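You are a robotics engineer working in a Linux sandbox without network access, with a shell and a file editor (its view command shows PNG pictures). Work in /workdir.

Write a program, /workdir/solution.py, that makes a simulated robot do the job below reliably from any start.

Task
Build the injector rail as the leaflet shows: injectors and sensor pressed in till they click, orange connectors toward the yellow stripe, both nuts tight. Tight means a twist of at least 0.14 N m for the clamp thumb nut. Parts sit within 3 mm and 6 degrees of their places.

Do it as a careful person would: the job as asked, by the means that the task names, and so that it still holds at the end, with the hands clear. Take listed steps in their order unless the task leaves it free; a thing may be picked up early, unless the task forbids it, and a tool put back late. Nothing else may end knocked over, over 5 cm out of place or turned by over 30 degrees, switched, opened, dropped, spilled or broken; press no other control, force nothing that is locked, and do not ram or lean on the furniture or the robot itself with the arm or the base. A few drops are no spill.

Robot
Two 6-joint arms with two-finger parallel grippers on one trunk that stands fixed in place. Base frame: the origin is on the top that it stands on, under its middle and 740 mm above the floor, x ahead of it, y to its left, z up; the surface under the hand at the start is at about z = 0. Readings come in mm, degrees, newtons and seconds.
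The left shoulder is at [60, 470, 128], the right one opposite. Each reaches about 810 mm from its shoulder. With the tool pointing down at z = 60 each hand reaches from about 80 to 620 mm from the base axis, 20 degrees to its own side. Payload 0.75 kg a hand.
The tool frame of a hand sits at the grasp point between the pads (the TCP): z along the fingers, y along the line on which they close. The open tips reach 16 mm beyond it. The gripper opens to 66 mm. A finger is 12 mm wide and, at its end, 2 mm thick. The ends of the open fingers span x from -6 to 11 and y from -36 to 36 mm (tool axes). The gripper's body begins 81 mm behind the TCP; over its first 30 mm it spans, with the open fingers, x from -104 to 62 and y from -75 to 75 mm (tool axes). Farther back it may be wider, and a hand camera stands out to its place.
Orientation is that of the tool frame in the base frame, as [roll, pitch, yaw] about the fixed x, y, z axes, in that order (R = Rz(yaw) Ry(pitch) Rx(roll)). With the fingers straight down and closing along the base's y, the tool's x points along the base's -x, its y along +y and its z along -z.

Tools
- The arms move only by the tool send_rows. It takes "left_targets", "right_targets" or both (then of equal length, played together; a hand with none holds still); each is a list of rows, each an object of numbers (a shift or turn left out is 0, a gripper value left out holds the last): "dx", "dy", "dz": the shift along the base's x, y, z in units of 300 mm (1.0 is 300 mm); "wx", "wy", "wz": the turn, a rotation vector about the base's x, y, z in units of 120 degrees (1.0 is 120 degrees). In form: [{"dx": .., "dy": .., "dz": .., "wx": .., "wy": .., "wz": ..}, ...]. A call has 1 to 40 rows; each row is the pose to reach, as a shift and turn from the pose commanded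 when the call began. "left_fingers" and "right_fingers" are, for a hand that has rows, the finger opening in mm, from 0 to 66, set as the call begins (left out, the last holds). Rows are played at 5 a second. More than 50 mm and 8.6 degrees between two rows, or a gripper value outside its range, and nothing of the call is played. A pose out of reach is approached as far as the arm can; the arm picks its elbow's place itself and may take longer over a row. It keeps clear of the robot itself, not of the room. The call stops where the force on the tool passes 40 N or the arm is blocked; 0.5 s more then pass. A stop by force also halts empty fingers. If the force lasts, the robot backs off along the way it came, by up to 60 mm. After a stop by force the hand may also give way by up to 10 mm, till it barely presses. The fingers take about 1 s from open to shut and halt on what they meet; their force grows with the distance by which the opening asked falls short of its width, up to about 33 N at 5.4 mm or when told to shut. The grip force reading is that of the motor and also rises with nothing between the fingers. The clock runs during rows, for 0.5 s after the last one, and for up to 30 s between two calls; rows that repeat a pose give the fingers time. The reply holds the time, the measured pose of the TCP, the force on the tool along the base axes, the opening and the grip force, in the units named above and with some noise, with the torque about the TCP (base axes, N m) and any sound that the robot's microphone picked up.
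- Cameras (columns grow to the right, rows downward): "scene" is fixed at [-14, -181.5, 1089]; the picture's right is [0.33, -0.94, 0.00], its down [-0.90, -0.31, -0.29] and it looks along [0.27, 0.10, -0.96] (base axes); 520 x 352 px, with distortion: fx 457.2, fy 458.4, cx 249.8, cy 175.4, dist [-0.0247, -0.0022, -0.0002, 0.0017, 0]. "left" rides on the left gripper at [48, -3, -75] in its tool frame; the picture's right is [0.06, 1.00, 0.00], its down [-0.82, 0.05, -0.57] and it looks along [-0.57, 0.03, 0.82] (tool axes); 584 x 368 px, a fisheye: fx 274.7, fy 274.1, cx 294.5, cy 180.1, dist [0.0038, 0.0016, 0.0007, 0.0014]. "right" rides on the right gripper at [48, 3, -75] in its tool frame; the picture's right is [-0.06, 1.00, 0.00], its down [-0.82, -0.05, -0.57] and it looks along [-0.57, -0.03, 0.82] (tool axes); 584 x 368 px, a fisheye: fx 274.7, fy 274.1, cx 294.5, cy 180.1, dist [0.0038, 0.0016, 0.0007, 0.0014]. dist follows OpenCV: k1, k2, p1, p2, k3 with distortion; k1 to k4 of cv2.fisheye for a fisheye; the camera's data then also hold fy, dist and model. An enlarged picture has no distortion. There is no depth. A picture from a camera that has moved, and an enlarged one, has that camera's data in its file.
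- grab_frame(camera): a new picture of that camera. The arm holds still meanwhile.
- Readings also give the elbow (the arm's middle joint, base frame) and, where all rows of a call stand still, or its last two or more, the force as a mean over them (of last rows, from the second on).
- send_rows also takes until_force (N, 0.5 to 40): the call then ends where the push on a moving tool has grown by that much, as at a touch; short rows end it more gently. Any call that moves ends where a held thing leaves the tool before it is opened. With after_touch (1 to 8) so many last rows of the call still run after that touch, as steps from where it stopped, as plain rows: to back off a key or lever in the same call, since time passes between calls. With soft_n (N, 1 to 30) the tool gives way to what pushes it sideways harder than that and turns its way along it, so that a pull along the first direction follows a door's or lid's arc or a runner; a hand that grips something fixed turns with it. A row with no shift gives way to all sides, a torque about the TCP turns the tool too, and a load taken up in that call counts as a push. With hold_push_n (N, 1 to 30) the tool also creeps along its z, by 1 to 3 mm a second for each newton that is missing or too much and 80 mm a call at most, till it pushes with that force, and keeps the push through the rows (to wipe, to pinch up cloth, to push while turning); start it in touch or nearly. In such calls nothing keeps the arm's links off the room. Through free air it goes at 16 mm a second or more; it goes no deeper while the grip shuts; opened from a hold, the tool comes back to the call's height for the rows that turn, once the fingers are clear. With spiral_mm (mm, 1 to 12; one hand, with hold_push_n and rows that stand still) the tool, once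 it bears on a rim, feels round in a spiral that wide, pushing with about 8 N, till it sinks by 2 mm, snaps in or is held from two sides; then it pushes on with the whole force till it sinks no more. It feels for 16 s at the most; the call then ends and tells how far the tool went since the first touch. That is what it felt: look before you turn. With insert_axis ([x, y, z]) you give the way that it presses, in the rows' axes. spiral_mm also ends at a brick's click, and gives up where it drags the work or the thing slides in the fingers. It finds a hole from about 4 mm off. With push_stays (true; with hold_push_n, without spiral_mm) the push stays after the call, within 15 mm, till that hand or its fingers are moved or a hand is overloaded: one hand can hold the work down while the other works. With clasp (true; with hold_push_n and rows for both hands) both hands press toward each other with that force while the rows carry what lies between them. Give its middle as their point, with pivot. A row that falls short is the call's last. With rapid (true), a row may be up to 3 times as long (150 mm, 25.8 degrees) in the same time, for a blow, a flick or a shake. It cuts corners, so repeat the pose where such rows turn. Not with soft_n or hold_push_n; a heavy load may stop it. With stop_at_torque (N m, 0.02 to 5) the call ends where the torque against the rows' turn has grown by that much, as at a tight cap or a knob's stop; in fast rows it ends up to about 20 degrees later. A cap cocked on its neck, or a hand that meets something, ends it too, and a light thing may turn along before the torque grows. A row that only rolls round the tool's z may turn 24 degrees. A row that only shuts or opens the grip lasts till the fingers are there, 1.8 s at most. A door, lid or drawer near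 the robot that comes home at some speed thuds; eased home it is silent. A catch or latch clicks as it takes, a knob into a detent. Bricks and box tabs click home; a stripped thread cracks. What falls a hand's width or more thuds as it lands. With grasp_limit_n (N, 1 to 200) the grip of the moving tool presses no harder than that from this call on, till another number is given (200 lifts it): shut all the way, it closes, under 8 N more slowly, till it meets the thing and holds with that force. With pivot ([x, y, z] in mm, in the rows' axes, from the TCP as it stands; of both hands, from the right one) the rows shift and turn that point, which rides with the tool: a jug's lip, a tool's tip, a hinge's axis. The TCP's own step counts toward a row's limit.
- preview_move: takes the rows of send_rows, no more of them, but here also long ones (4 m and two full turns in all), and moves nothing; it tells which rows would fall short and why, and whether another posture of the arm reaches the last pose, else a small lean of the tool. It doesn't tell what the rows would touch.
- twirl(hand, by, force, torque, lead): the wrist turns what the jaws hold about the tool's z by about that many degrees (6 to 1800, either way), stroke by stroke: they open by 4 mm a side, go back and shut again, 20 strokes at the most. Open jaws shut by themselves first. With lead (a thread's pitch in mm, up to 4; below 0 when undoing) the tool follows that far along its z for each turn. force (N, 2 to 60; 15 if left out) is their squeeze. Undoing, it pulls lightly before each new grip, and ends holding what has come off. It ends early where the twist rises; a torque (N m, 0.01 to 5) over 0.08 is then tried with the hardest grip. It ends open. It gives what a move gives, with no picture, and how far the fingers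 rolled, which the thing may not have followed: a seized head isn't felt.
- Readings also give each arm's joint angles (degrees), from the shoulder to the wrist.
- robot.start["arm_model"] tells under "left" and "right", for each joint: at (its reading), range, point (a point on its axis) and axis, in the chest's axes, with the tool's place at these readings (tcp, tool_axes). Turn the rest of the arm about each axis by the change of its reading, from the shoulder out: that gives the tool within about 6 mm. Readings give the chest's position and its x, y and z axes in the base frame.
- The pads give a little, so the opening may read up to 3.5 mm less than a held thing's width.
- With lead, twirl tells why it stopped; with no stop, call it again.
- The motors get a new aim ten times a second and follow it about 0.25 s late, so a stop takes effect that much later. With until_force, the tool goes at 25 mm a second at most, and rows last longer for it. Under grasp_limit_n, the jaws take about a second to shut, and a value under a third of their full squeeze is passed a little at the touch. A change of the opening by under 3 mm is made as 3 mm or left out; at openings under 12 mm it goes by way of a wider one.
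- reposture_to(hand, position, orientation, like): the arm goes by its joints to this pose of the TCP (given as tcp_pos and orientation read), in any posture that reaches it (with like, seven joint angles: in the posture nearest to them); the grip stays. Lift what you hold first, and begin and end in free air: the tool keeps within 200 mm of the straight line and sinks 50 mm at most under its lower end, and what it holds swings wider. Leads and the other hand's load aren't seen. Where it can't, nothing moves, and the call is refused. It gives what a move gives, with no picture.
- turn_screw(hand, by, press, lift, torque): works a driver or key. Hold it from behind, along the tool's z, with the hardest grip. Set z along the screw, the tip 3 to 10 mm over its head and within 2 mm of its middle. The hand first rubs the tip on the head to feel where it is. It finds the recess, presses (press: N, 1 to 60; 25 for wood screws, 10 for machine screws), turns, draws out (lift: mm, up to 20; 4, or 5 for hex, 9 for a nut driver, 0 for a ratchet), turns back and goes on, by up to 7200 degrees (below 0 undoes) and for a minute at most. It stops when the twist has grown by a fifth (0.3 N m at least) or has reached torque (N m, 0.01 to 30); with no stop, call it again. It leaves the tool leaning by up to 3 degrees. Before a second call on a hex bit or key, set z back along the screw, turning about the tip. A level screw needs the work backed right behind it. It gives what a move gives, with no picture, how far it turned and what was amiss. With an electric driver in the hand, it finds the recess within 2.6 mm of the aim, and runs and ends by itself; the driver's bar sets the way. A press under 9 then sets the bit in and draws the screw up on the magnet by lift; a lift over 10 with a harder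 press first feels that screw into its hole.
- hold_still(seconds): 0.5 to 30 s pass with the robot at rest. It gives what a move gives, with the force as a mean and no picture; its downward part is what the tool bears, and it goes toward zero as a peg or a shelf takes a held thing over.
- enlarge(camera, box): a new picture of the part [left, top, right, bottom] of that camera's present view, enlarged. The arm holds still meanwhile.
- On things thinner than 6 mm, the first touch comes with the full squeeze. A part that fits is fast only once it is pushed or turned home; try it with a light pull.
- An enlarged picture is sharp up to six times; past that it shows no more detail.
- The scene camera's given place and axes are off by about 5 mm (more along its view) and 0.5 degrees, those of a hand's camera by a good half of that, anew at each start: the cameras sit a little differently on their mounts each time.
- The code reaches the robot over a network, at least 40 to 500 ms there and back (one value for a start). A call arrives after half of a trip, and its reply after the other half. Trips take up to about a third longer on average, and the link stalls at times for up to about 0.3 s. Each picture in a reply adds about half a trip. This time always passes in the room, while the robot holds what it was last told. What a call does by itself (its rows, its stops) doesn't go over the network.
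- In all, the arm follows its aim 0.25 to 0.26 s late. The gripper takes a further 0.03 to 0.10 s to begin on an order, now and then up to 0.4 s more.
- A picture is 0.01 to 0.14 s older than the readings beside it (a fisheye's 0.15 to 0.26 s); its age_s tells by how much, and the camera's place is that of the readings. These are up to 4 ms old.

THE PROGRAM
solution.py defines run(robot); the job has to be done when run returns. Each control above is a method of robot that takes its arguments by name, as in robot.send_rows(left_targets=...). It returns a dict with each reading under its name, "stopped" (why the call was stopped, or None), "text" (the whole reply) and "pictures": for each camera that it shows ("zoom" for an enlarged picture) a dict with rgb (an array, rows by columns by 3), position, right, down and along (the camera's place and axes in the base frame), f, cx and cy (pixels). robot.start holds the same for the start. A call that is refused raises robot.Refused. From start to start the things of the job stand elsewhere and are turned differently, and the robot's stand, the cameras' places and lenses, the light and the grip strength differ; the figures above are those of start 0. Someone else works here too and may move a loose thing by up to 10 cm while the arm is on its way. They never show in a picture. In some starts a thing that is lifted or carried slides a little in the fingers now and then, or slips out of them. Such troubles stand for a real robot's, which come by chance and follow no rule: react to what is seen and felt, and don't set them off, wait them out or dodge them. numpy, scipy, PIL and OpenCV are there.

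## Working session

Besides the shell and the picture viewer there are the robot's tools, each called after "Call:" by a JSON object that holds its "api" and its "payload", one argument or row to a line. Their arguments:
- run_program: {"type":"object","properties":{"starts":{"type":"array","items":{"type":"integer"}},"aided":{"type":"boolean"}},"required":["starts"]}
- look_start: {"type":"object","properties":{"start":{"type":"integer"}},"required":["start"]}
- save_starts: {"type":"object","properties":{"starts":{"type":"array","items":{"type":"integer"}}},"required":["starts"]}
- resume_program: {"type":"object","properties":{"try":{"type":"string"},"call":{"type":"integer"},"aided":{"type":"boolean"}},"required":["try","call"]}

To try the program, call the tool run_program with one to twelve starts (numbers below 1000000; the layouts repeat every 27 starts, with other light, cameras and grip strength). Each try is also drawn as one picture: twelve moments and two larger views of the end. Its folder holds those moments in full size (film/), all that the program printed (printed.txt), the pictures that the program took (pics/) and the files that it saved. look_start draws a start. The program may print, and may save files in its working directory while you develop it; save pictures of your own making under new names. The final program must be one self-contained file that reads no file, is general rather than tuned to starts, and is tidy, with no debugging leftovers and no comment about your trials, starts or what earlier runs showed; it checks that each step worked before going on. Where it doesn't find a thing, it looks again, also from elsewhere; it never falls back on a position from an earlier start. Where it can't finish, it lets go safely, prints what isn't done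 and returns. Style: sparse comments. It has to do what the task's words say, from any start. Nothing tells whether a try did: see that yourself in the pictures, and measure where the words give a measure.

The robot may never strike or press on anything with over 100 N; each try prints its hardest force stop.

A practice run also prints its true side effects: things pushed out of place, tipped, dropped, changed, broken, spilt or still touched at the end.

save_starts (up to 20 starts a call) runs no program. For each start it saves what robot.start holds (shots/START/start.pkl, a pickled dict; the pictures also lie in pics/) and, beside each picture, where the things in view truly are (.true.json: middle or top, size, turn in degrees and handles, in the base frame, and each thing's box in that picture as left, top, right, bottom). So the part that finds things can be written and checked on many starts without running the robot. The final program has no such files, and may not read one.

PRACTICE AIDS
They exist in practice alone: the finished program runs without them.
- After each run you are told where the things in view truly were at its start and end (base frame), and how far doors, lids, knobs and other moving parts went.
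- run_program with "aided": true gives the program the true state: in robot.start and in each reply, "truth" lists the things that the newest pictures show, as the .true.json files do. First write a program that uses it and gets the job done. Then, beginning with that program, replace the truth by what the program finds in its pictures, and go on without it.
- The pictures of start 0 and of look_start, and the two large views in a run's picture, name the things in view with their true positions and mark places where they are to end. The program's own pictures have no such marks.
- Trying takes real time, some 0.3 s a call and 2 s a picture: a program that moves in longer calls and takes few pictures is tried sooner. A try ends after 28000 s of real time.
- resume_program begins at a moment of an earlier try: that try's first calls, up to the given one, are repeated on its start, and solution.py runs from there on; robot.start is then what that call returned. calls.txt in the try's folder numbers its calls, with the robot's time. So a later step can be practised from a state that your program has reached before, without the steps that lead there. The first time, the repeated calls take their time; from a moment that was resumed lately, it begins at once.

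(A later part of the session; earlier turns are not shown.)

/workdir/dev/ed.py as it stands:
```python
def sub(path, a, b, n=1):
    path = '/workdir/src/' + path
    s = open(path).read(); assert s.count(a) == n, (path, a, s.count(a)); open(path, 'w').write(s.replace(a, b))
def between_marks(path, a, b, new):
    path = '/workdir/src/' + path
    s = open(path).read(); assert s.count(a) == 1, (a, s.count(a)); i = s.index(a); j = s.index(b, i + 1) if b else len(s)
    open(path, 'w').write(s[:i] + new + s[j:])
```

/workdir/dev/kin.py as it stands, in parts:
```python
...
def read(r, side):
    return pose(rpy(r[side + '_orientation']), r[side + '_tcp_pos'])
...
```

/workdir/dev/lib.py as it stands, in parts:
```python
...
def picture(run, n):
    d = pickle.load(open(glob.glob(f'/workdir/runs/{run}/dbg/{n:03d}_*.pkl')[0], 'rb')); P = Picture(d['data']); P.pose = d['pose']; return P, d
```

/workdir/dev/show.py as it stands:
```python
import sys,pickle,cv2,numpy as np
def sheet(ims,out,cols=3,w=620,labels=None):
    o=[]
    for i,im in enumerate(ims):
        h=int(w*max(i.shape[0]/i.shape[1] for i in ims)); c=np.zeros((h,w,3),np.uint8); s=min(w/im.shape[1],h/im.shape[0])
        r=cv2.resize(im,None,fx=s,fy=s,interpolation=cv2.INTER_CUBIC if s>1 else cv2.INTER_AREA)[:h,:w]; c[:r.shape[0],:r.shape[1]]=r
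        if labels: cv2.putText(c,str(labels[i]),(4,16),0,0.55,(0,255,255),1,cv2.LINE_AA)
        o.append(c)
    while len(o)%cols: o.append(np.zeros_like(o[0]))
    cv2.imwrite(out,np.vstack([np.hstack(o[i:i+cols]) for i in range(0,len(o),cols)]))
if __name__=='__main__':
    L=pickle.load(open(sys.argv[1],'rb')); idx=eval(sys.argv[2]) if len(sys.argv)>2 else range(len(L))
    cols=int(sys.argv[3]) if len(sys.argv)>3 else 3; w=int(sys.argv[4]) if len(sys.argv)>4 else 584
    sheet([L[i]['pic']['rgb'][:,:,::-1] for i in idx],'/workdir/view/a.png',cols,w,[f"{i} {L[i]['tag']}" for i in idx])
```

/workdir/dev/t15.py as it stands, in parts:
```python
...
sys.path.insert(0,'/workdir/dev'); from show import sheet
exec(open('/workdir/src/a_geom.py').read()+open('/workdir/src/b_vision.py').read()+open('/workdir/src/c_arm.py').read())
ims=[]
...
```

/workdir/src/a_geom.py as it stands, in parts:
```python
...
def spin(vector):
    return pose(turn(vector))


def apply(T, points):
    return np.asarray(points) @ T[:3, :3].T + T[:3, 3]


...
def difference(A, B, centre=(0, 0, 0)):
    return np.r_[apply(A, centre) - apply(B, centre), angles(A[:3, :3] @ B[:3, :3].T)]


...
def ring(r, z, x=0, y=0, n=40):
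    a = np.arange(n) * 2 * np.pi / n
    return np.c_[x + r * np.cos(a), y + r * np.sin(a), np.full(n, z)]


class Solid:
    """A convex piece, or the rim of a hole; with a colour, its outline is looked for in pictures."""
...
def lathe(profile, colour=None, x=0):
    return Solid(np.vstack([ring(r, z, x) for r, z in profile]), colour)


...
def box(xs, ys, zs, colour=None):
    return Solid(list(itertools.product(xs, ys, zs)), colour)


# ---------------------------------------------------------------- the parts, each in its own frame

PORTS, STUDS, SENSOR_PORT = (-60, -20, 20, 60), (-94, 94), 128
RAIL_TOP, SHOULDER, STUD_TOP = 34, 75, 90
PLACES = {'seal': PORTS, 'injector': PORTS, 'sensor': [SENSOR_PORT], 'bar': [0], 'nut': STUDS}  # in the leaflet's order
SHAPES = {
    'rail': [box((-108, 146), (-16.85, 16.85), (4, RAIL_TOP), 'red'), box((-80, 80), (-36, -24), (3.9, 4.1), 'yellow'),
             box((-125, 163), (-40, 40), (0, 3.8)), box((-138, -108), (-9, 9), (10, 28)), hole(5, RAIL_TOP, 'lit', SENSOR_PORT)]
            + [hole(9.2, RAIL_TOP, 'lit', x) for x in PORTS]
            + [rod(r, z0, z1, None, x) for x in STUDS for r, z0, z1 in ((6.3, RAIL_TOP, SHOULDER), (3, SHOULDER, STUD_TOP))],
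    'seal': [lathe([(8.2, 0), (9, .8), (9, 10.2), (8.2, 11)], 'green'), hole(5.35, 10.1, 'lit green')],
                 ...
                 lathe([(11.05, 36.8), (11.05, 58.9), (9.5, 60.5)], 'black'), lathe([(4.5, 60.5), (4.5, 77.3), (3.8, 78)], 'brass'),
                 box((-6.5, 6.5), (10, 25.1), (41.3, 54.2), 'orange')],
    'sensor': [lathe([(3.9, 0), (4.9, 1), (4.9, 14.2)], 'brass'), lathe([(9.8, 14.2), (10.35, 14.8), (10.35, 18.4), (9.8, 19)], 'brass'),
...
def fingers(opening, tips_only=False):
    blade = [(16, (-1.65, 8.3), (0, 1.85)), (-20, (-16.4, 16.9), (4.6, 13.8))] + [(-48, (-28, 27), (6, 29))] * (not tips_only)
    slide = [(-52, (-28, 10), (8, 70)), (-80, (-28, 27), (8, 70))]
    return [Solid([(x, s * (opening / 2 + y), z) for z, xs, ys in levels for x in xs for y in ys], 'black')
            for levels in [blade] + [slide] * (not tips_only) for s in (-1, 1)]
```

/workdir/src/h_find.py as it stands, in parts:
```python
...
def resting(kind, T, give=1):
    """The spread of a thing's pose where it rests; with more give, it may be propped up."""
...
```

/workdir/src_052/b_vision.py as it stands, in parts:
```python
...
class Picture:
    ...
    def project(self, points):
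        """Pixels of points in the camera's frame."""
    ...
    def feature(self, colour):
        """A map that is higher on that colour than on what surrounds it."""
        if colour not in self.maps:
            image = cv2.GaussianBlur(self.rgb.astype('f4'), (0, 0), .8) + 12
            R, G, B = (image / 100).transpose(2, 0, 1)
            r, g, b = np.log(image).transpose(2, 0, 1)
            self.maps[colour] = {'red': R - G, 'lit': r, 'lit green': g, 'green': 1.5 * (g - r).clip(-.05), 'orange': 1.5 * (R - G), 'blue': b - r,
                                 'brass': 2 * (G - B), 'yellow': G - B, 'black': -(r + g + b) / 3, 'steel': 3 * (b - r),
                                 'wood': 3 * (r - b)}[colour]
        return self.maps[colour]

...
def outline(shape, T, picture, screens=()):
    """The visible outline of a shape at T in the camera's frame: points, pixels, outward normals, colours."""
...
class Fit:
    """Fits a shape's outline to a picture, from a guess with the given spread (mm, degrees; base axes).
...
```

View /workdir/view/a.png

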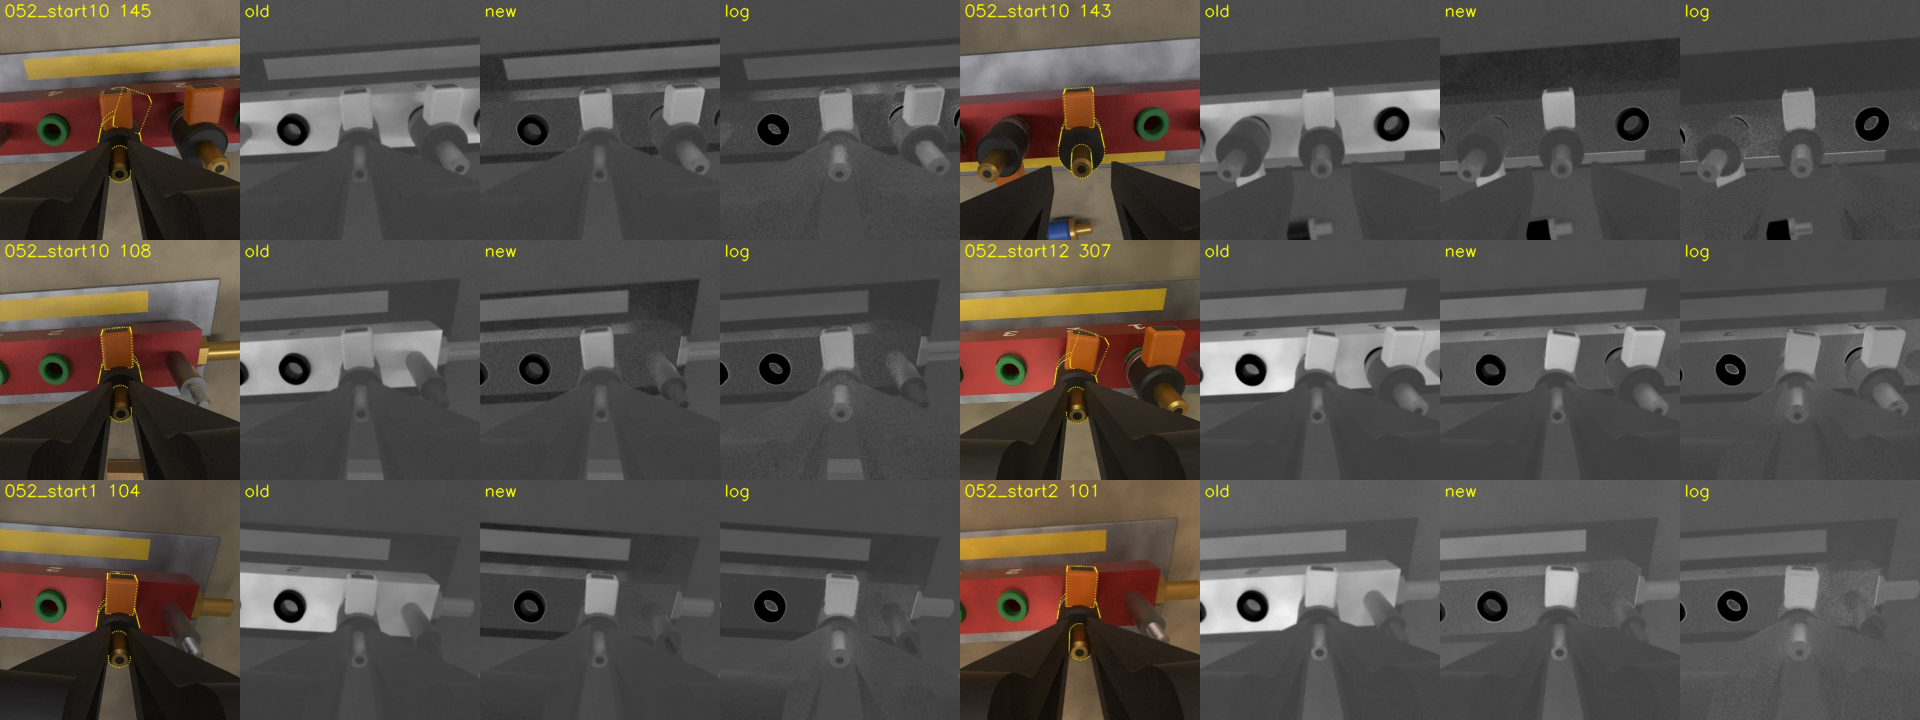

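```bash
cd /workdir/dev; python3 - <<'E'
from ed import *
sub('b_vision.py',"""            self.maps[colour] = {'red': R - G, 'lit': r, 'lit green': g, 'green': 1.5 * (g - r).clip(-.05), 'orange': 1.5 * (R - G), 'blue': b - r,
                                 'brass': 2 * (G - B), 'yellow': G - B, 'black': -(r + g + b) / 3, 'steel': 3 * (b - r),
                                 'wood': 3 * (r - b)}[colour]""",
"""            self.maps[colour] = {'red': R - G, 'orange': 1.5 * np.minimum(R - G, 2.5 * (G - B)), 'yellow': G - B, 'brass': 2 * (G - B),
                                 'green': 1.5 * (g - r).clip(-.05), 'blue': b - r, 'steel': 3 * (b - r), 'wood': 3 * (r - b),
                                 'black': -(r + g + b) / 3, 'lit': r, 'lit green': g}[colour]""")
E
cat > t22.py <<'E'
from lib import *
import re
for run in ('052_start10','052_start12','052_start1','052_start9','052_start3'):
    L=open(f'/workdir/runs/{run}/out.txt').read()
    out=[]
    for m in re.finditer(r'#(\d+) (set injector|injector) (\S+) .*orange (\S+)',L):
        n=int(m[1]); P,d=picture(run,n); T=d['items'][0]
        if m[2]=='injector': f=Fit(SHAPES['injector'],T,P,[(fingers(27),d['screens'][0])],3,resting('injector',T))
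        else: f=max((Fit(SHAPES['injector'],T@spin(Z*a),P,[(fingers(7.6),d['screens'][0])],3,(1.2,1.2,2,2,2,8),slack=.35) for a in (0,-20,20)),key=lambda f:f.score)
        out.append('%s%s>%.2f(%s>%.1f,%.0f)'%(m[2][0],m[3],f.score,m[4],f.shares.get('orange',-1),norm(difference(f.T,T)[3:])))
    print(run,' '.join(out))
E
python3 t22.py
```

```text
Traceback (most recent call last):
  File "/workdir/dev/t22.py", line 10, in <module>
    out.append('%s%s>%.2f(%s>%.1f,%.0f)'%(m[2][0],m[3],f.score,m[4],f.shares.get('orange',-1),norm(difference(f.T,T)[3:])))
                                                                    ^^^^^^^^
AttributeError: 'Fit' object has no attribute 'shares'
```

```bash
cd /workdir/dev; sed -i "s/f.shares.get/getattr(f,'shares',{}).get/" t22.py; python3 t22.py; cat /tmp/c.txt
```

```text
052_start10 i0.99>0.76(1.0>0.7,0) i0.90>0.88(0.8>0.8,0) i0.15>0.16(0.2>0.2,2) i0.18>0.26(0.2>0.4,0) i0.14>0.15(0.2>0.2,3) i0.98>0.99(1.0>1.0,1) i0.12>0.14(0.2>0.3,3) i0.90>0.00(0.8>-1.0,0) i0.89>0.88(0.9>0.9,0) i0.82>0.79(0.8>0.7,0) s0.67>0.72(0.2>0.4,0) s0.57>0.51(0.6>0.5,1) s0.75>0.71(0.6>0.5,1) i0.87>0.85(0.8>0.8,0) i0.91>0.91(0.9>0.9,0) s0.74>0.74(0.4>0.5,2) s0.58>0.55(0.5>0.5,1) s0.76>0.72(0.6>0.4,2) i0.90>0.89(0.9>0.9,0) i0.82>0.88(0.9>0.9,0) i0.91>0.91(1.0>1.0,0) i0.83>0.82(0.8>0.8,0) s0.74>0.66(0.6>0.5,0) s0.42>0.51(0.1>0.2,1)
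052_start12 i0.80>0.80(0.5>0.5,0) i0.95>0.00(0.9>-1.0,0) i0.86>0.00(0.6>-1.0,0) i0.87>0.55(0.9>0.7,1) i0.96>0.96(1.0>1.0,0) i0.94>0.94(0.9>0.9,0) s0.14>0.13(0.3>0.3,2) s0.21>0.17(0.3>0.2,3) s0.22>0.23(0.2>0.2,4) s0.19>0.25(0.3>-1.0,18) i0.22>0.00(0.3>-1.0,0) i0.23>0.23(0.2>0.1,0) i0.96>0.72(1.0>0.5,1) i0.96>0.74(1.0>0.6,1) s0.16>0.14(0.3>0.3,3) s0.22>0.23(0.2>0.2,15) s0.23>0.22(0.2>0.2,1) s0.20>0.21(0.2>0.2,3) i0.23>0.23(0.1>0.1,1) i0.23>0.23(0.2>0.2,0) i0.47>0.47(0.0>0.0,0) i0.82>0.63(1.0>1.0,0) i0.87>0.30(0.9>0.2,5) i0.90>0.46(1.0>0.4,1) i0.87>0.47(0.9>0.5,1) s0.67>0.64(0.4>0.5,1) s0.66>0.65(0.6>0.5,1) s0.74>0.71(0.6>0.4,1) i0.89>0.30(1.0>0.1,4) i0.86>0.32(0.9>0.3,2) i0.91>0.34(1.0>0.2,0) i0.92>0.34(0.9>0.1,1) i0.90>0.42(0.9>0.3,1) i0.84>0.43(0.9>0.4,1) s0.73>0.71(0.4>0.4,1) s0.45>0.67(0.0>0.5,14)
052_start1 i0.97>0.71(0.9>0.9,1) i0.31>0.27(0.7>0.6,1) i0.13>0.14(0.1>0.1,0) i0.87>0.73(1.0>1.0,0) i0.98>0.97(1.0>1.0,0) i0.92>1.00(0.8>-1.0,0) i0.89>0.87(0.9>0.9,0) i0.87>0.89(0.8>0.9,0) s0.79>0.76(0.5>0.4,0) s0.70>0.64(0.7>0.6,2) s0.78>0.72(0.5>0.4,1) i0.93>0.92(0.9>0.9,0) i0.92>0.92(0.9>0.9,0) s0.71>0.70(0.4>0.4,0) s0.55>0.61(0.3>0.6,3) s0.52>0.67(0.3>0.7,2) s0.63>0.63(0.7>0.7,0) s0.78>0.82(0.5>0.6,1) i0.92>0.51(0.9>0.4,0) i0.90>0.49(0.9>0.3,0) s0.74>0.71(0.5>0.5,1) s0.64>0.64(0.5>0.6,1) s0.77>0.77(0.5>0.6,2) i0.88>0.87(0.8>1.0,1) i0.89>0.85(0.9>0.7,0) i0.91>0.90(1.0>1.0,0) i0.85>0.86(0.9>0.9,0) s0.76>0.74(0.5>0.5,0) s0.66>0.65(0.6>0.6,1) s0.84>0.77(0.7>0.6,1)
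052_start9 i0.95>0.76(0.9>0.8,2) i0.19>0.20(0.4>0.5,1) i0.21>0.20(0.2>0.2,2) i0.21>0.21(0.2>0.2,0) i0.96>0.00(0.9>-1.0,0) i0.96>0.71(1.0>0.8,2) i0.98>0.00(1.0>-1.0,0) i0.86>0.86(0.9>0.9,0) i0.85>0.87(0.8>0.9,0) s0.79>0.75(0.5>0.4,2) s0.57>0.74(0.3>0.7,1) s0.59>0.76(0.3>0.7,1) s0.80>0.83(0.7>0.8,0) i0.93>0.93(0.9>0.9,0) i0.91>0.93(0.9>1.0,0) s0.73>0.74(0.4>0.5,1) s0.66>0.69(0.5>0.6,1) s0.78>0.73(0.6>0.5,1) i0.92>0.90(1.0>0.9,0) i0.88>0.89(0.9>0.9,0) s0.75>0.78(0.5>0.8,0) s0.60>0.74(0.6>0.8,1) s0.82>0.83(0.6>0.7,1) i0.94>0.91(0.9>0.9,0) i0.89>0.89(0.9>0.9,0) i0.84>0.91(0.7>0.9,0) i0.80>0.82(0.6>0.6,0) s0.74>0.71(0.6>0.5,0) s0.67>0.64(0.7>0.6,2) s0.82>0.72(0.6>0.4,0)
052_start3 i0.84>0.58(0.6>0.3,2) i0.96>0.85(1.0>0.7,0) i0.98>0.79(1.0>1.0,0) i0.12>0.00(0.2>-1.0,0) i0.99>0.74(0.9>1.0,1) i0.94>0.93(1.0>0.9,0) i0.91>0.91(0.8>0.8,0) s0.82>0.78(0.6>0.5,0) s0.71>0.67(0.5>0.5,1) s0.82>0.72(0.6>0.4,2) i0.94>0.91(1.0>0.9,0) i0.85>0.86(0.8>0.8,0) s0.72>0.79(0.3>0.5,1) s0.71>0.68(0.5>0.5,1) s0.86>0.77(0.7>0.4,1) i0.98>0.97(1.0>1.0,0) i0.95>0.95(0.9>0.9,0) s0.76>0.78(0.4>0.5,0) s0.75>0.72(0.7>0.6,2) s0.87>0.77(0.8>0.4,1) i0.91>0.90(0.9>0.8,0) i0.89>0.88(0.6>0.6,0) s0.67>0.76(0.2>0.5,2) s0.68>0.58(0.6>0.4,1) s0.73>0.61(0.7>0.4,1) s0.86>0.74(0.8>0.4,1)
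23 1 sl2 sl2 sl2 sl2 Il0 Il4l0 Il2l0(9s) Il7l0(12s) Sr2 Br2 Nr0l0 Nr0
```

```bash
cd /workdir/dev; cat > t23.py <<'E'
from lib import *
ims=[]
for run,n in (('052_start10',145),('052_start10',143),('052_start10',108),('052_start10',110),('052_start12',307),('052_start1',104)):
    P,d=picture(run,n); T=d['items'][0]
    f=max((Fit(SHAPES['injector'],T@spin(Z*a),P,[(fingers(7.6 if n in(145,108,307,104) else 22),d['screens'][0])],3,(1.2,1.2,2,2,2,8),slack=.35) for a in (0,-20,20)),key=lambda f:f.score)
    eye=inv(P.pose); _,u,N,C=outline(SHAPES['injector'],eye@f.T,P,[(fingers(7.6),eye@d['screens'][0])])
    c=P.project(apply(eye@f.T,(0,12,50)))[0]; h=110; k=3
    M=np.array([[k,0,k*(h-c[0])],[0,k,k*(h-c[1])]]); im=cv2.warpAffine(P.rgb[:,:,::-1],M,(2*h*k,2*h*k),flags=cv2.INTER_CUBIC)
    for p in u@M[:,:2].T+M[:,2]: cv2.circle(im,(int(p[0]),int(p[1])),1,(255,255,0),-1)
    ims.append(im); print(n,f.score,f.shares,P.rgb.shape)
sheet(ims,'/workdir/view/a.png',3,600,list('abcdef'))
E
python3 t23.py
```

```text
145 0.5135335153763886 {np.str_('brass'): np.float64(0.6956521739130435), np.str_('black'): np.float64(0.723404255319149), np.str_('orange'): np.float64(0.2222222222222222)} (584, 584, 3)
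143 0.7027320841751986 {np.str_('brass'): np.float64(0.9661016949152542), np.str_('black'): np.float64(0.6629213483146067), np.str_('orange'): np.float64(0.4918032786885246)} (584, 584, 3)
108 0.5081847960469584 {np.str_('brass'): np.float64(0.5517241379310345), np.str_('black'): np.float64(0.5357142857142857), np.str_('orange'): np.float64(0.453125)} (584, 584, 3)
110 0.7275100182801544 {np.str_('brass'): np.float64(1.0), np.str_('black'): np.float64(0.6555555555555556), np.str_('orange'): np.float64(0.5483870967741935)} (584, 584, 3)
307 0.6743377243075998 {np.str_('brass'): np.float64(0.7368421052631579), np.str_('black'): np.float64(0.8113207547169812), np.str_('orange'): np.float64(0.515625)} (584, 584, 3)
104 0.6386327094211756 {np.str_('brass'): np.float64(0.7037037037037037), np.str_('black'): np.float64(0.6415094339622641), np.str_('orange'): np.float64(0.59375)} (584, 584, 3)
```

View /workdir/view/a.png

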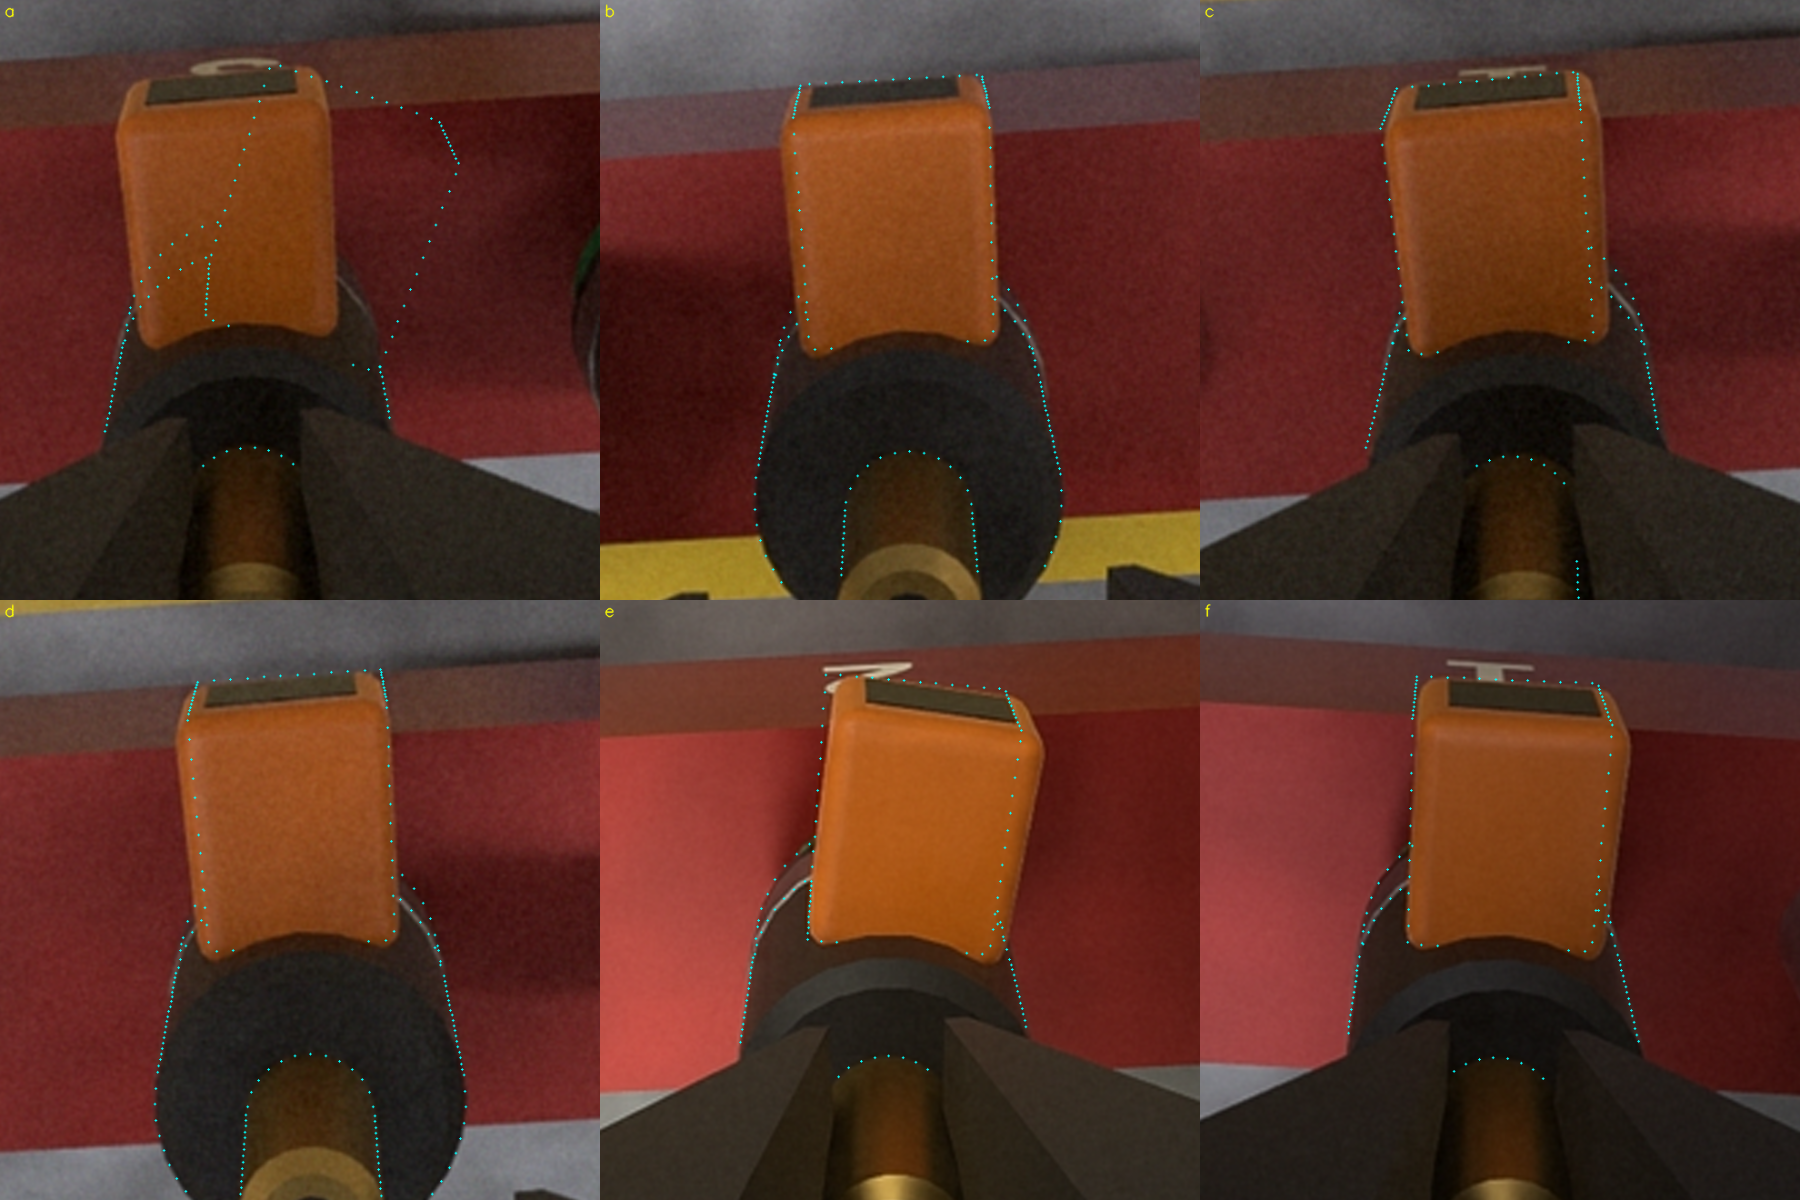

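```bash
cd /workdir/dev; cat > t24.py <<'E'
from lib import *
import re
def block(xs, ys, zs, r, colour):
    levels = [(r*.4, zs[0]), (r*.8, zs[0]+r*.2), (r, zs[0] + r*.8), (r, zs[1] - r*.8), (r*.8, zs[1]-r*.2), (r*.4, zs[1])]
    P = np.vstack([ring(*level) for level in levels])
    P[:, :2] += np.where(P[:, :2] > 0, (xs[1] - r, ys[1] - r), (xs[0] + r, ys[0] + r))
    return Solid(P, colour)
S=[]
for run in ('052_start10','052_start2','052_start1','052_start9','052_start3','052_start11'):
    L=open(f'/workdir/runs/{run}/out.txt').read()
    ms=[m for m in re.finditer(r'#(\d+) (set injector|injector|hold) (\S+) .*orange (\S+)',L) if float(m[3])>.7]
    for m in ms[2::5]:
        P,d=picture(run,int(m[1])); S.append((m[2],P,d))
print(len(S))
def ev(p):
    hx,y1,z0,z1,r=p; shape=SHAPES['injector'][:-1]+[block((-hx,hx),(9,y1),(z0,z1),r,'orange')]; out={}
    for tag,P,d in S:
        f=Fit(shape,d['items'][0],P,[(fingers(8 if tag=='hold' else 22),d['screens'][0])],1.5,(2,2,6,2,2,3),slack=.2)
        if f.count: out.setdefault(tag,[]).append((f.score,f.shares.get('orange',0)))
    return {k:np.mean(v,0) for k,v in out.items()}
p=np.array([7,25.3,41.2,54.4,1.5]); best=ev(p); print(p,best)
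val=lambda o:sum(v[0] for v in o.values())
for step in (.3,.2):
    for j in range(5):
        for s in (1,-1):
            moved=False
            while True:
                q=p.copy(); q[j]+=s*step*(1 if j<4 else 1.5); o=ev(q)
                if val(o)>val(best)+.002: p,best,moved=q,o,True; print(p,best,flush=True)
                else: break
            if moved: break
E
timeout 570 python3 t24.py; cat /tmp/c.txt
```

```text
29
[ 7.  25.3 41.2 54.4  1.5] {'injector': array([0.93, 0.89]), 'hold': array([0.76, 0.8 ]), 'set injector': array([0.81, 0.75])}
[ 7.3 25.3 41.2 54.4  1.5] {'injector': array([0.89, 0.76]), 'hold': array([0.77, 0.91]), 'set injector': array([0.84, 0.77])}
[ 7.3 25.3 41.5 54.4  1.5] {'injector': array([0.91, 0.83]), 'hold': array([0.79, 0.92]), 'set injector': array([0.84, 0.76])}
[ 7.3 25.3 41.5 54.1  1.5] {'injector': array([0.91, 0.87]), 'hold': array([0.8 , 0.99]), 'set injector': array([0.84, 0.76])}
[ 7.3  25.3  41.5  54.1   1.95] {'injector': array([0.92, 0.88]), 'hold': array([0.81, 1.  ]), 'set injector': array([0.84, 0.83])}
[ 7.3  25.5  41.5  54.1   1.95] {'injector': array([0.92, 0.93]), 'hold': array([0.8, 1. ]), 'set injector': array([0.87, 0.89])}
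[ 7.3  25.5  41.3  54.1   1.95] {'injector': array([0.93, 0.93]), 'hold': array([0.8 , 0.93]), 'set injector': array([0.88, 0.91])}
23 1 sl2 sl2 sl2 sl2 Il0 Il4l0 Il2l0(9s) Il7l0(12s) Sr2 Br2 Nr0l0 Nr0
24 1 sl2 sl4 sl0r2(13s) sl0r2(11s) Il0 Il1 Ir2 Il3 Sr1 Br0 Nr0l0 Nr0
```

```bash
cd /workdir/dev; python3 - <<'E'
from ed import *
sub('a_geom.py',"""    return Solid(list(itertools.product(xs, ys, zs)), colour)
""","""    return Solid(list(itertools.product(xs, ys, zs)), colour)


def rounded_box(xs, ys, zs, r, colour):
    corner = [(.4 * r, 0), (.8 * r, .2 * r), (r, .8 * r)]
    P = lathe([(a, zs[0] + b) for a, b in corner] + [(a, zs[1] - b) for a, b in corner[::-1]]).points
    P[:, :2] += np.where(P[:, :2] > 0, (xs[1] - r, ys[1] - r), (xs[0] + r, ys[0] + r))
    return Solid(P, colour)
""")
sub('a_geom.py',"box((-6.5, 6.5), (10, 25.1), (41.3, 54.2), 'orange')]","rounded_box((-7.3, 7.3), (9, 25.45), (41.4, 54.1), 1.9, 'orange')]")
E
python3 t23.py; cat /tmp/c.txt; ps aux | grep t20 | head
```

```text
145 0.7076218667136568 {np.str_('black'): np.float64(0.46938775510204084), np.str_('orange'): np.float64(0.9322033898305084), np.str_('brass'): np.float64(0.6956521739130435)} (584, 584, 3)
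143 0.8867010446219852 {np.str_('black'): np.float64(0.7294117647058823), np.str_('orange'): np.float64(1.0), np.str_('brass'): np.float64(0.9661016949152542)} (584, 584, 3)
108 0.6862821116879674 {np.str_('black'): np.float64(0.5192307692307693), np.str_('orange'): np.float64(0.864406779661017), np.str_('brass'): np.float64(0.6521739130434783)} (584, 584, 3)
110 0.9057494870047808 {np.str_('black'): np.float64(0.7816091954022989), np.str_('orange'): np.float64(0.9818181818181818), np.str_('brass'): np.float64(0.9830508474576272)} (584, 584, 3)
307 0.9040063900350788 {np.str_('black'): np.float64(0.8913043478260869), np.str_('orange'): np.float64(1.0), np.str_('brass'): np.float64(0.7619047619047619)} (584, 584, 3)
104 0.8123480681329565 {np.str_('black'): np.float64(0.6938775510204082), np.str_('orange'): np.float64(1.0), np.str_('brass'): np.float64(0.6923076923076923)} (584, 584, 3)
23 1 sl2 sl2 sl2 sl2 Il0 Il4l0 Il2l0(9s) Il7l0(12s) Sr2 Br2 Nr0l0 Nr0
24 1 sl2 sl4 sl0r2(13s) sl0r2(11s) Il0 Il1 Ir2 Il3 Sr1 Br0 Nr0l0 Nr0
25 1 sl2 sr2 sl0r2(12s) sl0r2(17s) Il0 Il0 Ir2 Il4l0(12s) Sr0 Br0 Nr0l0 Nr2r0
agent     8713  0.0  0.0   4320  2668 ?        S    10:28   0:00 grep t20
```

View /workdir/view/a.png

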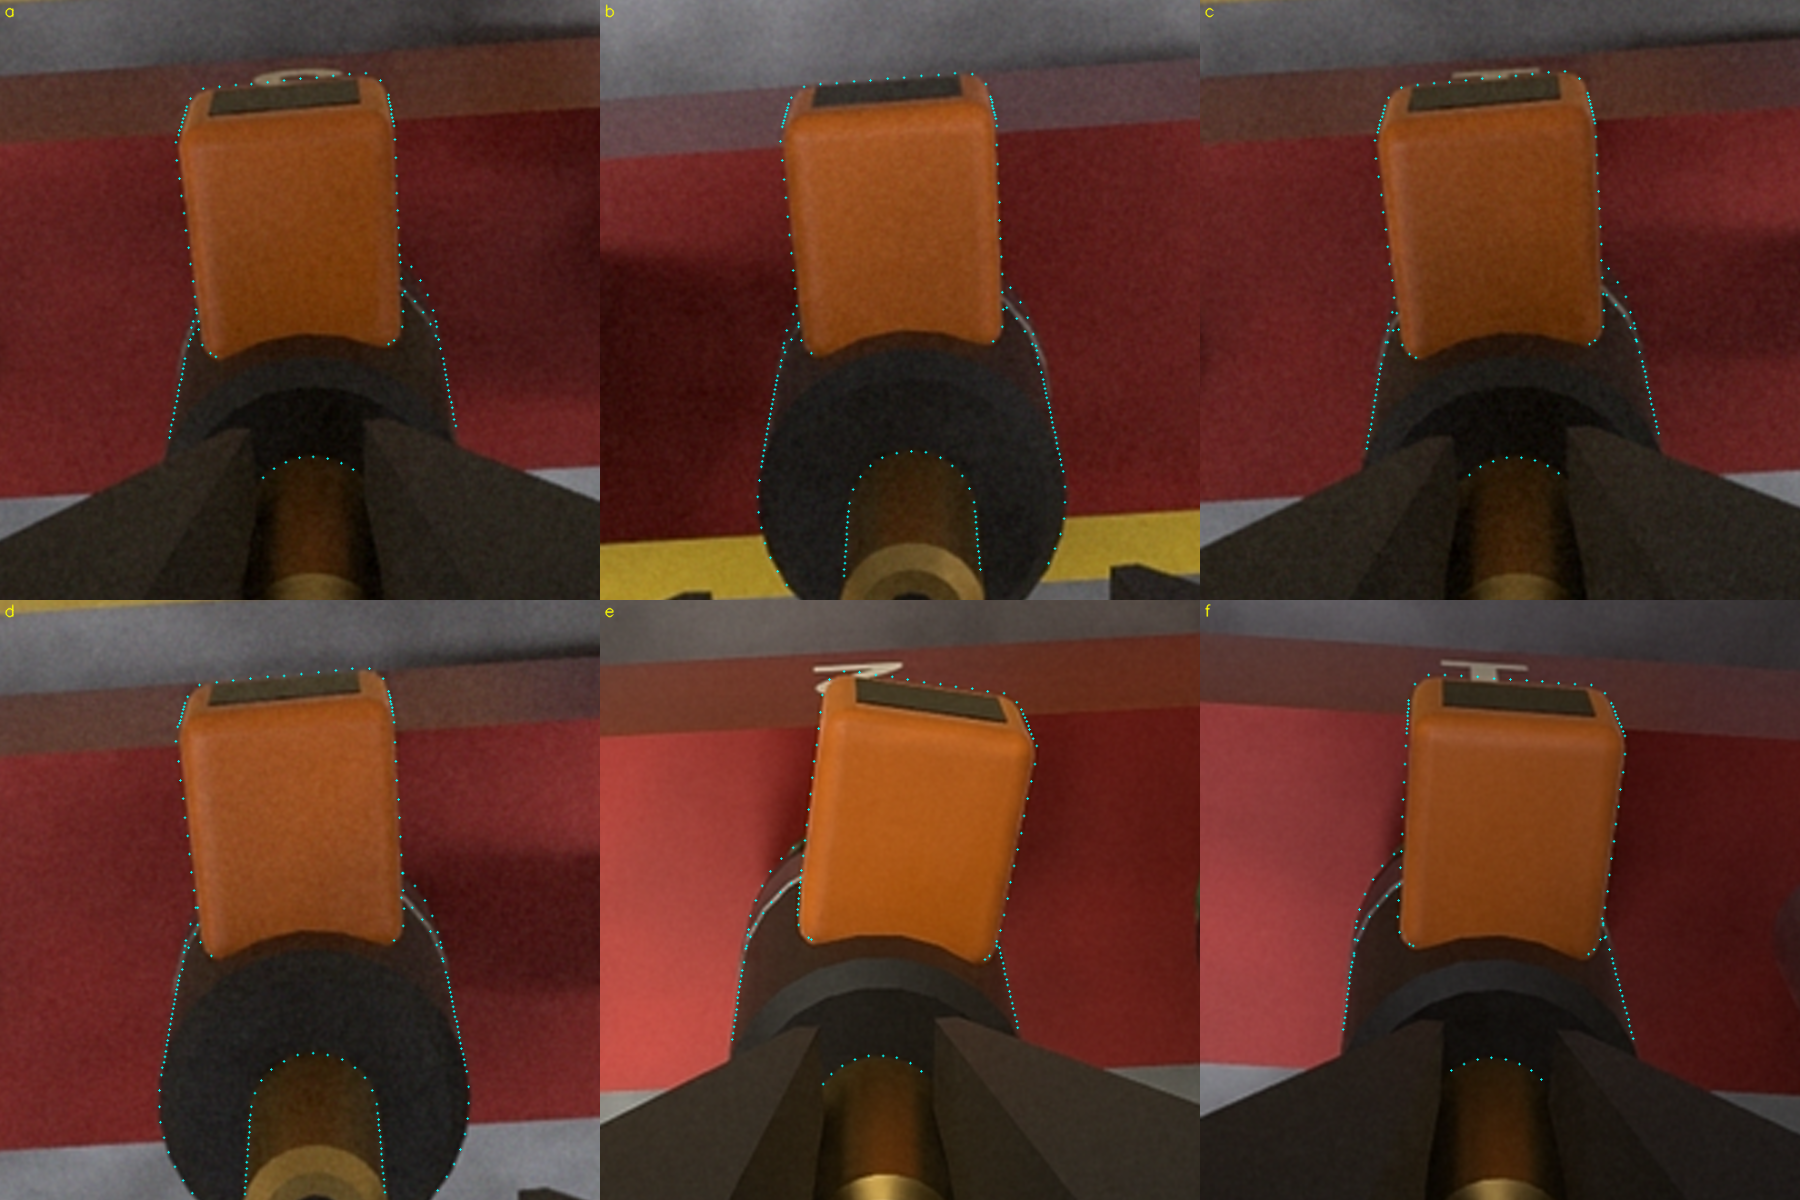

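```bash
cd /workdir/dev; grep -c "GONE late" ../runs/05[12]*/out.txt | tr '\n' ' '; echo; grep -h "^SEAL" ../runs/05[12]*/out.txt | awk '{print}' | grep -v ", 0)$" | head -30; sed -n 296,320p ../runs/052_start12/out.txt | cut -c1-220; cat /tmp/c.txt
```

```text
../runs/051_start0/out.txt:0 ../runs/051_start1/out.txt:0 ../runs/051_start2/out.txt:0 ../runs/051_start3/out.txt:0 ../runs/051_start4/out.txt:0 ../runs/051_start5/out.txt:0 ../runs/051_start6/out.txt:0 ../runs/051_start7/out.txt:0 ../runs/052_start1/out.txt:0 ../runs/052_start10/out.txt:0 ../runs/052_start11/out.txt:0 ../runs/052_start12/out.txt:0 ../runs/052_start13/out.txt:0 ../runs/052_start16/out.txt:0 ../runs/052_start2/out.txt:0 ../runs/052_start26/out.txt:0 ../runs/052_start3/out.txt:0 ../runs/052_start4/out.txt:0 ../runs/052_start8/out.txt:0 ../runs/052_start9/out.txt:0 
SEAL [ 0.75  0.11  0.77 -0.31 15.56 -0.03] ([147.0, -157.0, 37.0], -22.0, 15)
SEAL [  0.4    0.51   1.76  30.26 -29.88  -2.44] ([148.0, -158.0, 37.0], -23.0, 42)
SEAL [  0.38   0.42   0.64 -14.44   2.68  -0.17] ([237.0, -87.0, 36.0], 48.0, 14)
SEAL [ -0.96   0.97   3.11  17.44 -17.83  -0.06] ([280.0, 10.0, 37.0], -96.0, 25)
SEAL [ -0.56   0.39   0.89 -14.73  -8.04  -0.01] ([267.0, 51.0, 37.0], -155.0, 17)
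  t746 push 20 [ 1.15  0.08 -1.64  0.    0.89 -0.19] F [-0.7 -6.8 13.7] open 7.6 33.1 hardest press of base, trunk or arm so far: 115 N | stops so far: 6
  t747 push 25 [ 0.95  0.39 -2.33 -0.    1.09 -0.29] F [-0.5 -1.2 17.5] open 7.6 32.9 heard: snap | hardest press of base, trunk or arm so far: 115 N | stops so far: 6
  #150 rail 0.72 369 [ 0.06  0.67 -0.38 -0.    0.12  0.09] yellow 1.0 green 0.3 red 0.9 lit green 0.4
  #151 set injector 0.74 213 [ 0.12 -0.1   0.22 -0.1  -0.45 -0.95] brass 0.9 black 0.8 orange 0.6
PRESSED  snap [-59.7    0.55  12.58] [-0.   -0.01  1.  ] 179.04696101754922 ([142.0, -37.0, 53.0], -92.0, 0) ([148.0, -110.0, 45.0], -91.0, 0)
SAVED step05 753.3 cpu 73
  #152 whole rail 0.84 375 [ 0.42  0.95 -0.15 -0.5   0.1   0.09] black 0.7 yellow 1.0 lit green 0.5 orange 0.9 red 1.0 brass 0.8 lit 1.0 green 0.7
  #153 set seal 0.85 57 [ 0.19 -0.21 -0.01  0.01 -0.    0.  ] green 1.0 lit green 0.7
  #154 set seal 0.87 58 [ 0.06  0.58 -0.02  0.    0.01 -0.  ] green 1.0 lit green 0.7
  #155 set seal 0.56 56 [ 1.24 -0.77  0.07 -0.01 -0.01 -0.  ] green 0.8 lit green 0.3
===== seal 1
  #156 rail 0.68 350 [-0.4  -0.59  0.79  0.19 -0.16 -0.09] black 0.3 yellow 1.0 lit green 0.7 orange 0.4 red 1.0 brass 0.5 lit 0.5 green 0.5
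  #157 set seal 0.99 198 [ -0.58   0.71   1.4  -30.27 -29.86  -2.6 ] green 1.0 lit green 1.0
SEAL [  0.4    0.51   1.76  30.26 -29.88  -2.44] ([148.0, -158.0, 37.0], -23.0, 42)
TROUBLE Trouble('the seal does not sit in its port')
  #158 whole rail 0.81 368 [ 0.79 -0.56  0.07 -0.5  -0.16 -0.05] black 0.6 yellow 1.0 lit green 0.6 orange 0.9 red 0.8 brass 0.9 lit 0.8 green 0.8
===== seal 1
plan seal direct right 7.0 [ 148.73 -158.01   37.54] [ 84.06  11.51 112.96 -16.42  69.01 -43.87] [ 0.22 -0.23 -0.95] -> [ 149.02 -157.73   34.04] [  65.78   15.54  107.42   12.17   78.09 -151.97] [-0.35 -0.21 -0.91]
     plain 0.32 tumbled 0.30 [-1.   -0.03 -0.  ]
     flat 0.32 propped 1.00 [  0.22  -0.09   2.47 -30.55 -29.72  -0.18]
  #159 seal 1.00 148 [ 0.27 -0.35 -1.4   0.26 -0.44  0.  ] green 1.0 lit green 1.0
  replan [ 0.28 -0.35 -1.4   0.26 -0.44  0.  ]
TROUBLE Trouble('there is no way to carry the seal')
  #160 whole rail 0.84 368 [-0.3   0.08 -0.2  -0.37 -0.17 -0.08] black 0.6 yellow 1.0 lit green 0.6 orange 0.9 red 0.9 brass 0.9 lit 0.8 green 0.7
  #161 set seal 0.65 54 [ 0.57 -1.15  0.19 -0.03  0.    0.  ] green 1.0 lit green 0.3
23 1 sl2 sl2 sl2 sl2 Il0 Il4l0 Il2l0(9s) Il7l0(12s) Sr2 Br2 Nr0l0 Nr0
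24 1 sl2 sl4 sl0r2(13s) sl0r2(11s) Il0 Il1 Ir2 Il3 Sr1 Br0 Nr0l0 Nr0
25 1 sl2 sr2 sl0r2(12s) sl0r2(17s) Il0 Il0 Ir2 Il4l0(12s) Sr0 Br0 Nr0l0 Nr2r0
26 1 sr3 sr5 sl0r2(12s) sl0r2(10s) Ir0 Il0 Il1 Il3r0(9s) Sr0 Br0 N!FAIL[[274.0, -80.0, 8.0], [313.0, -348.0, 8.0]]
0 1 sr2 sr2 sr5 sl0r2(13s) Ir0 Ir1 Il1 Il0 Sr0 Br0 Nr0 Nr0
1 1 sl2 sr2 sr2 sl0r2(15s) Il0 Il1 Il3 Il4 Sr1 Br0 Nr0l0 Nr0
2 1 sr2 sr3 sr5 sr5 Il1 Ir1 Ir4 Il0r0 Sr0 Br0 Nr0 Nr0
3 1 sl2 sl2 sl2 sl5l2 Il0 Ir1 Il1 Il4 Sr0 Br2 Nr0l0 Nr0
4 1 sl2 sl2 sl2 sl2 Il0 Il1 Il3l0(12s) Il4l0(12s) Sr2 Br2 Nr0 Nr0l0
```

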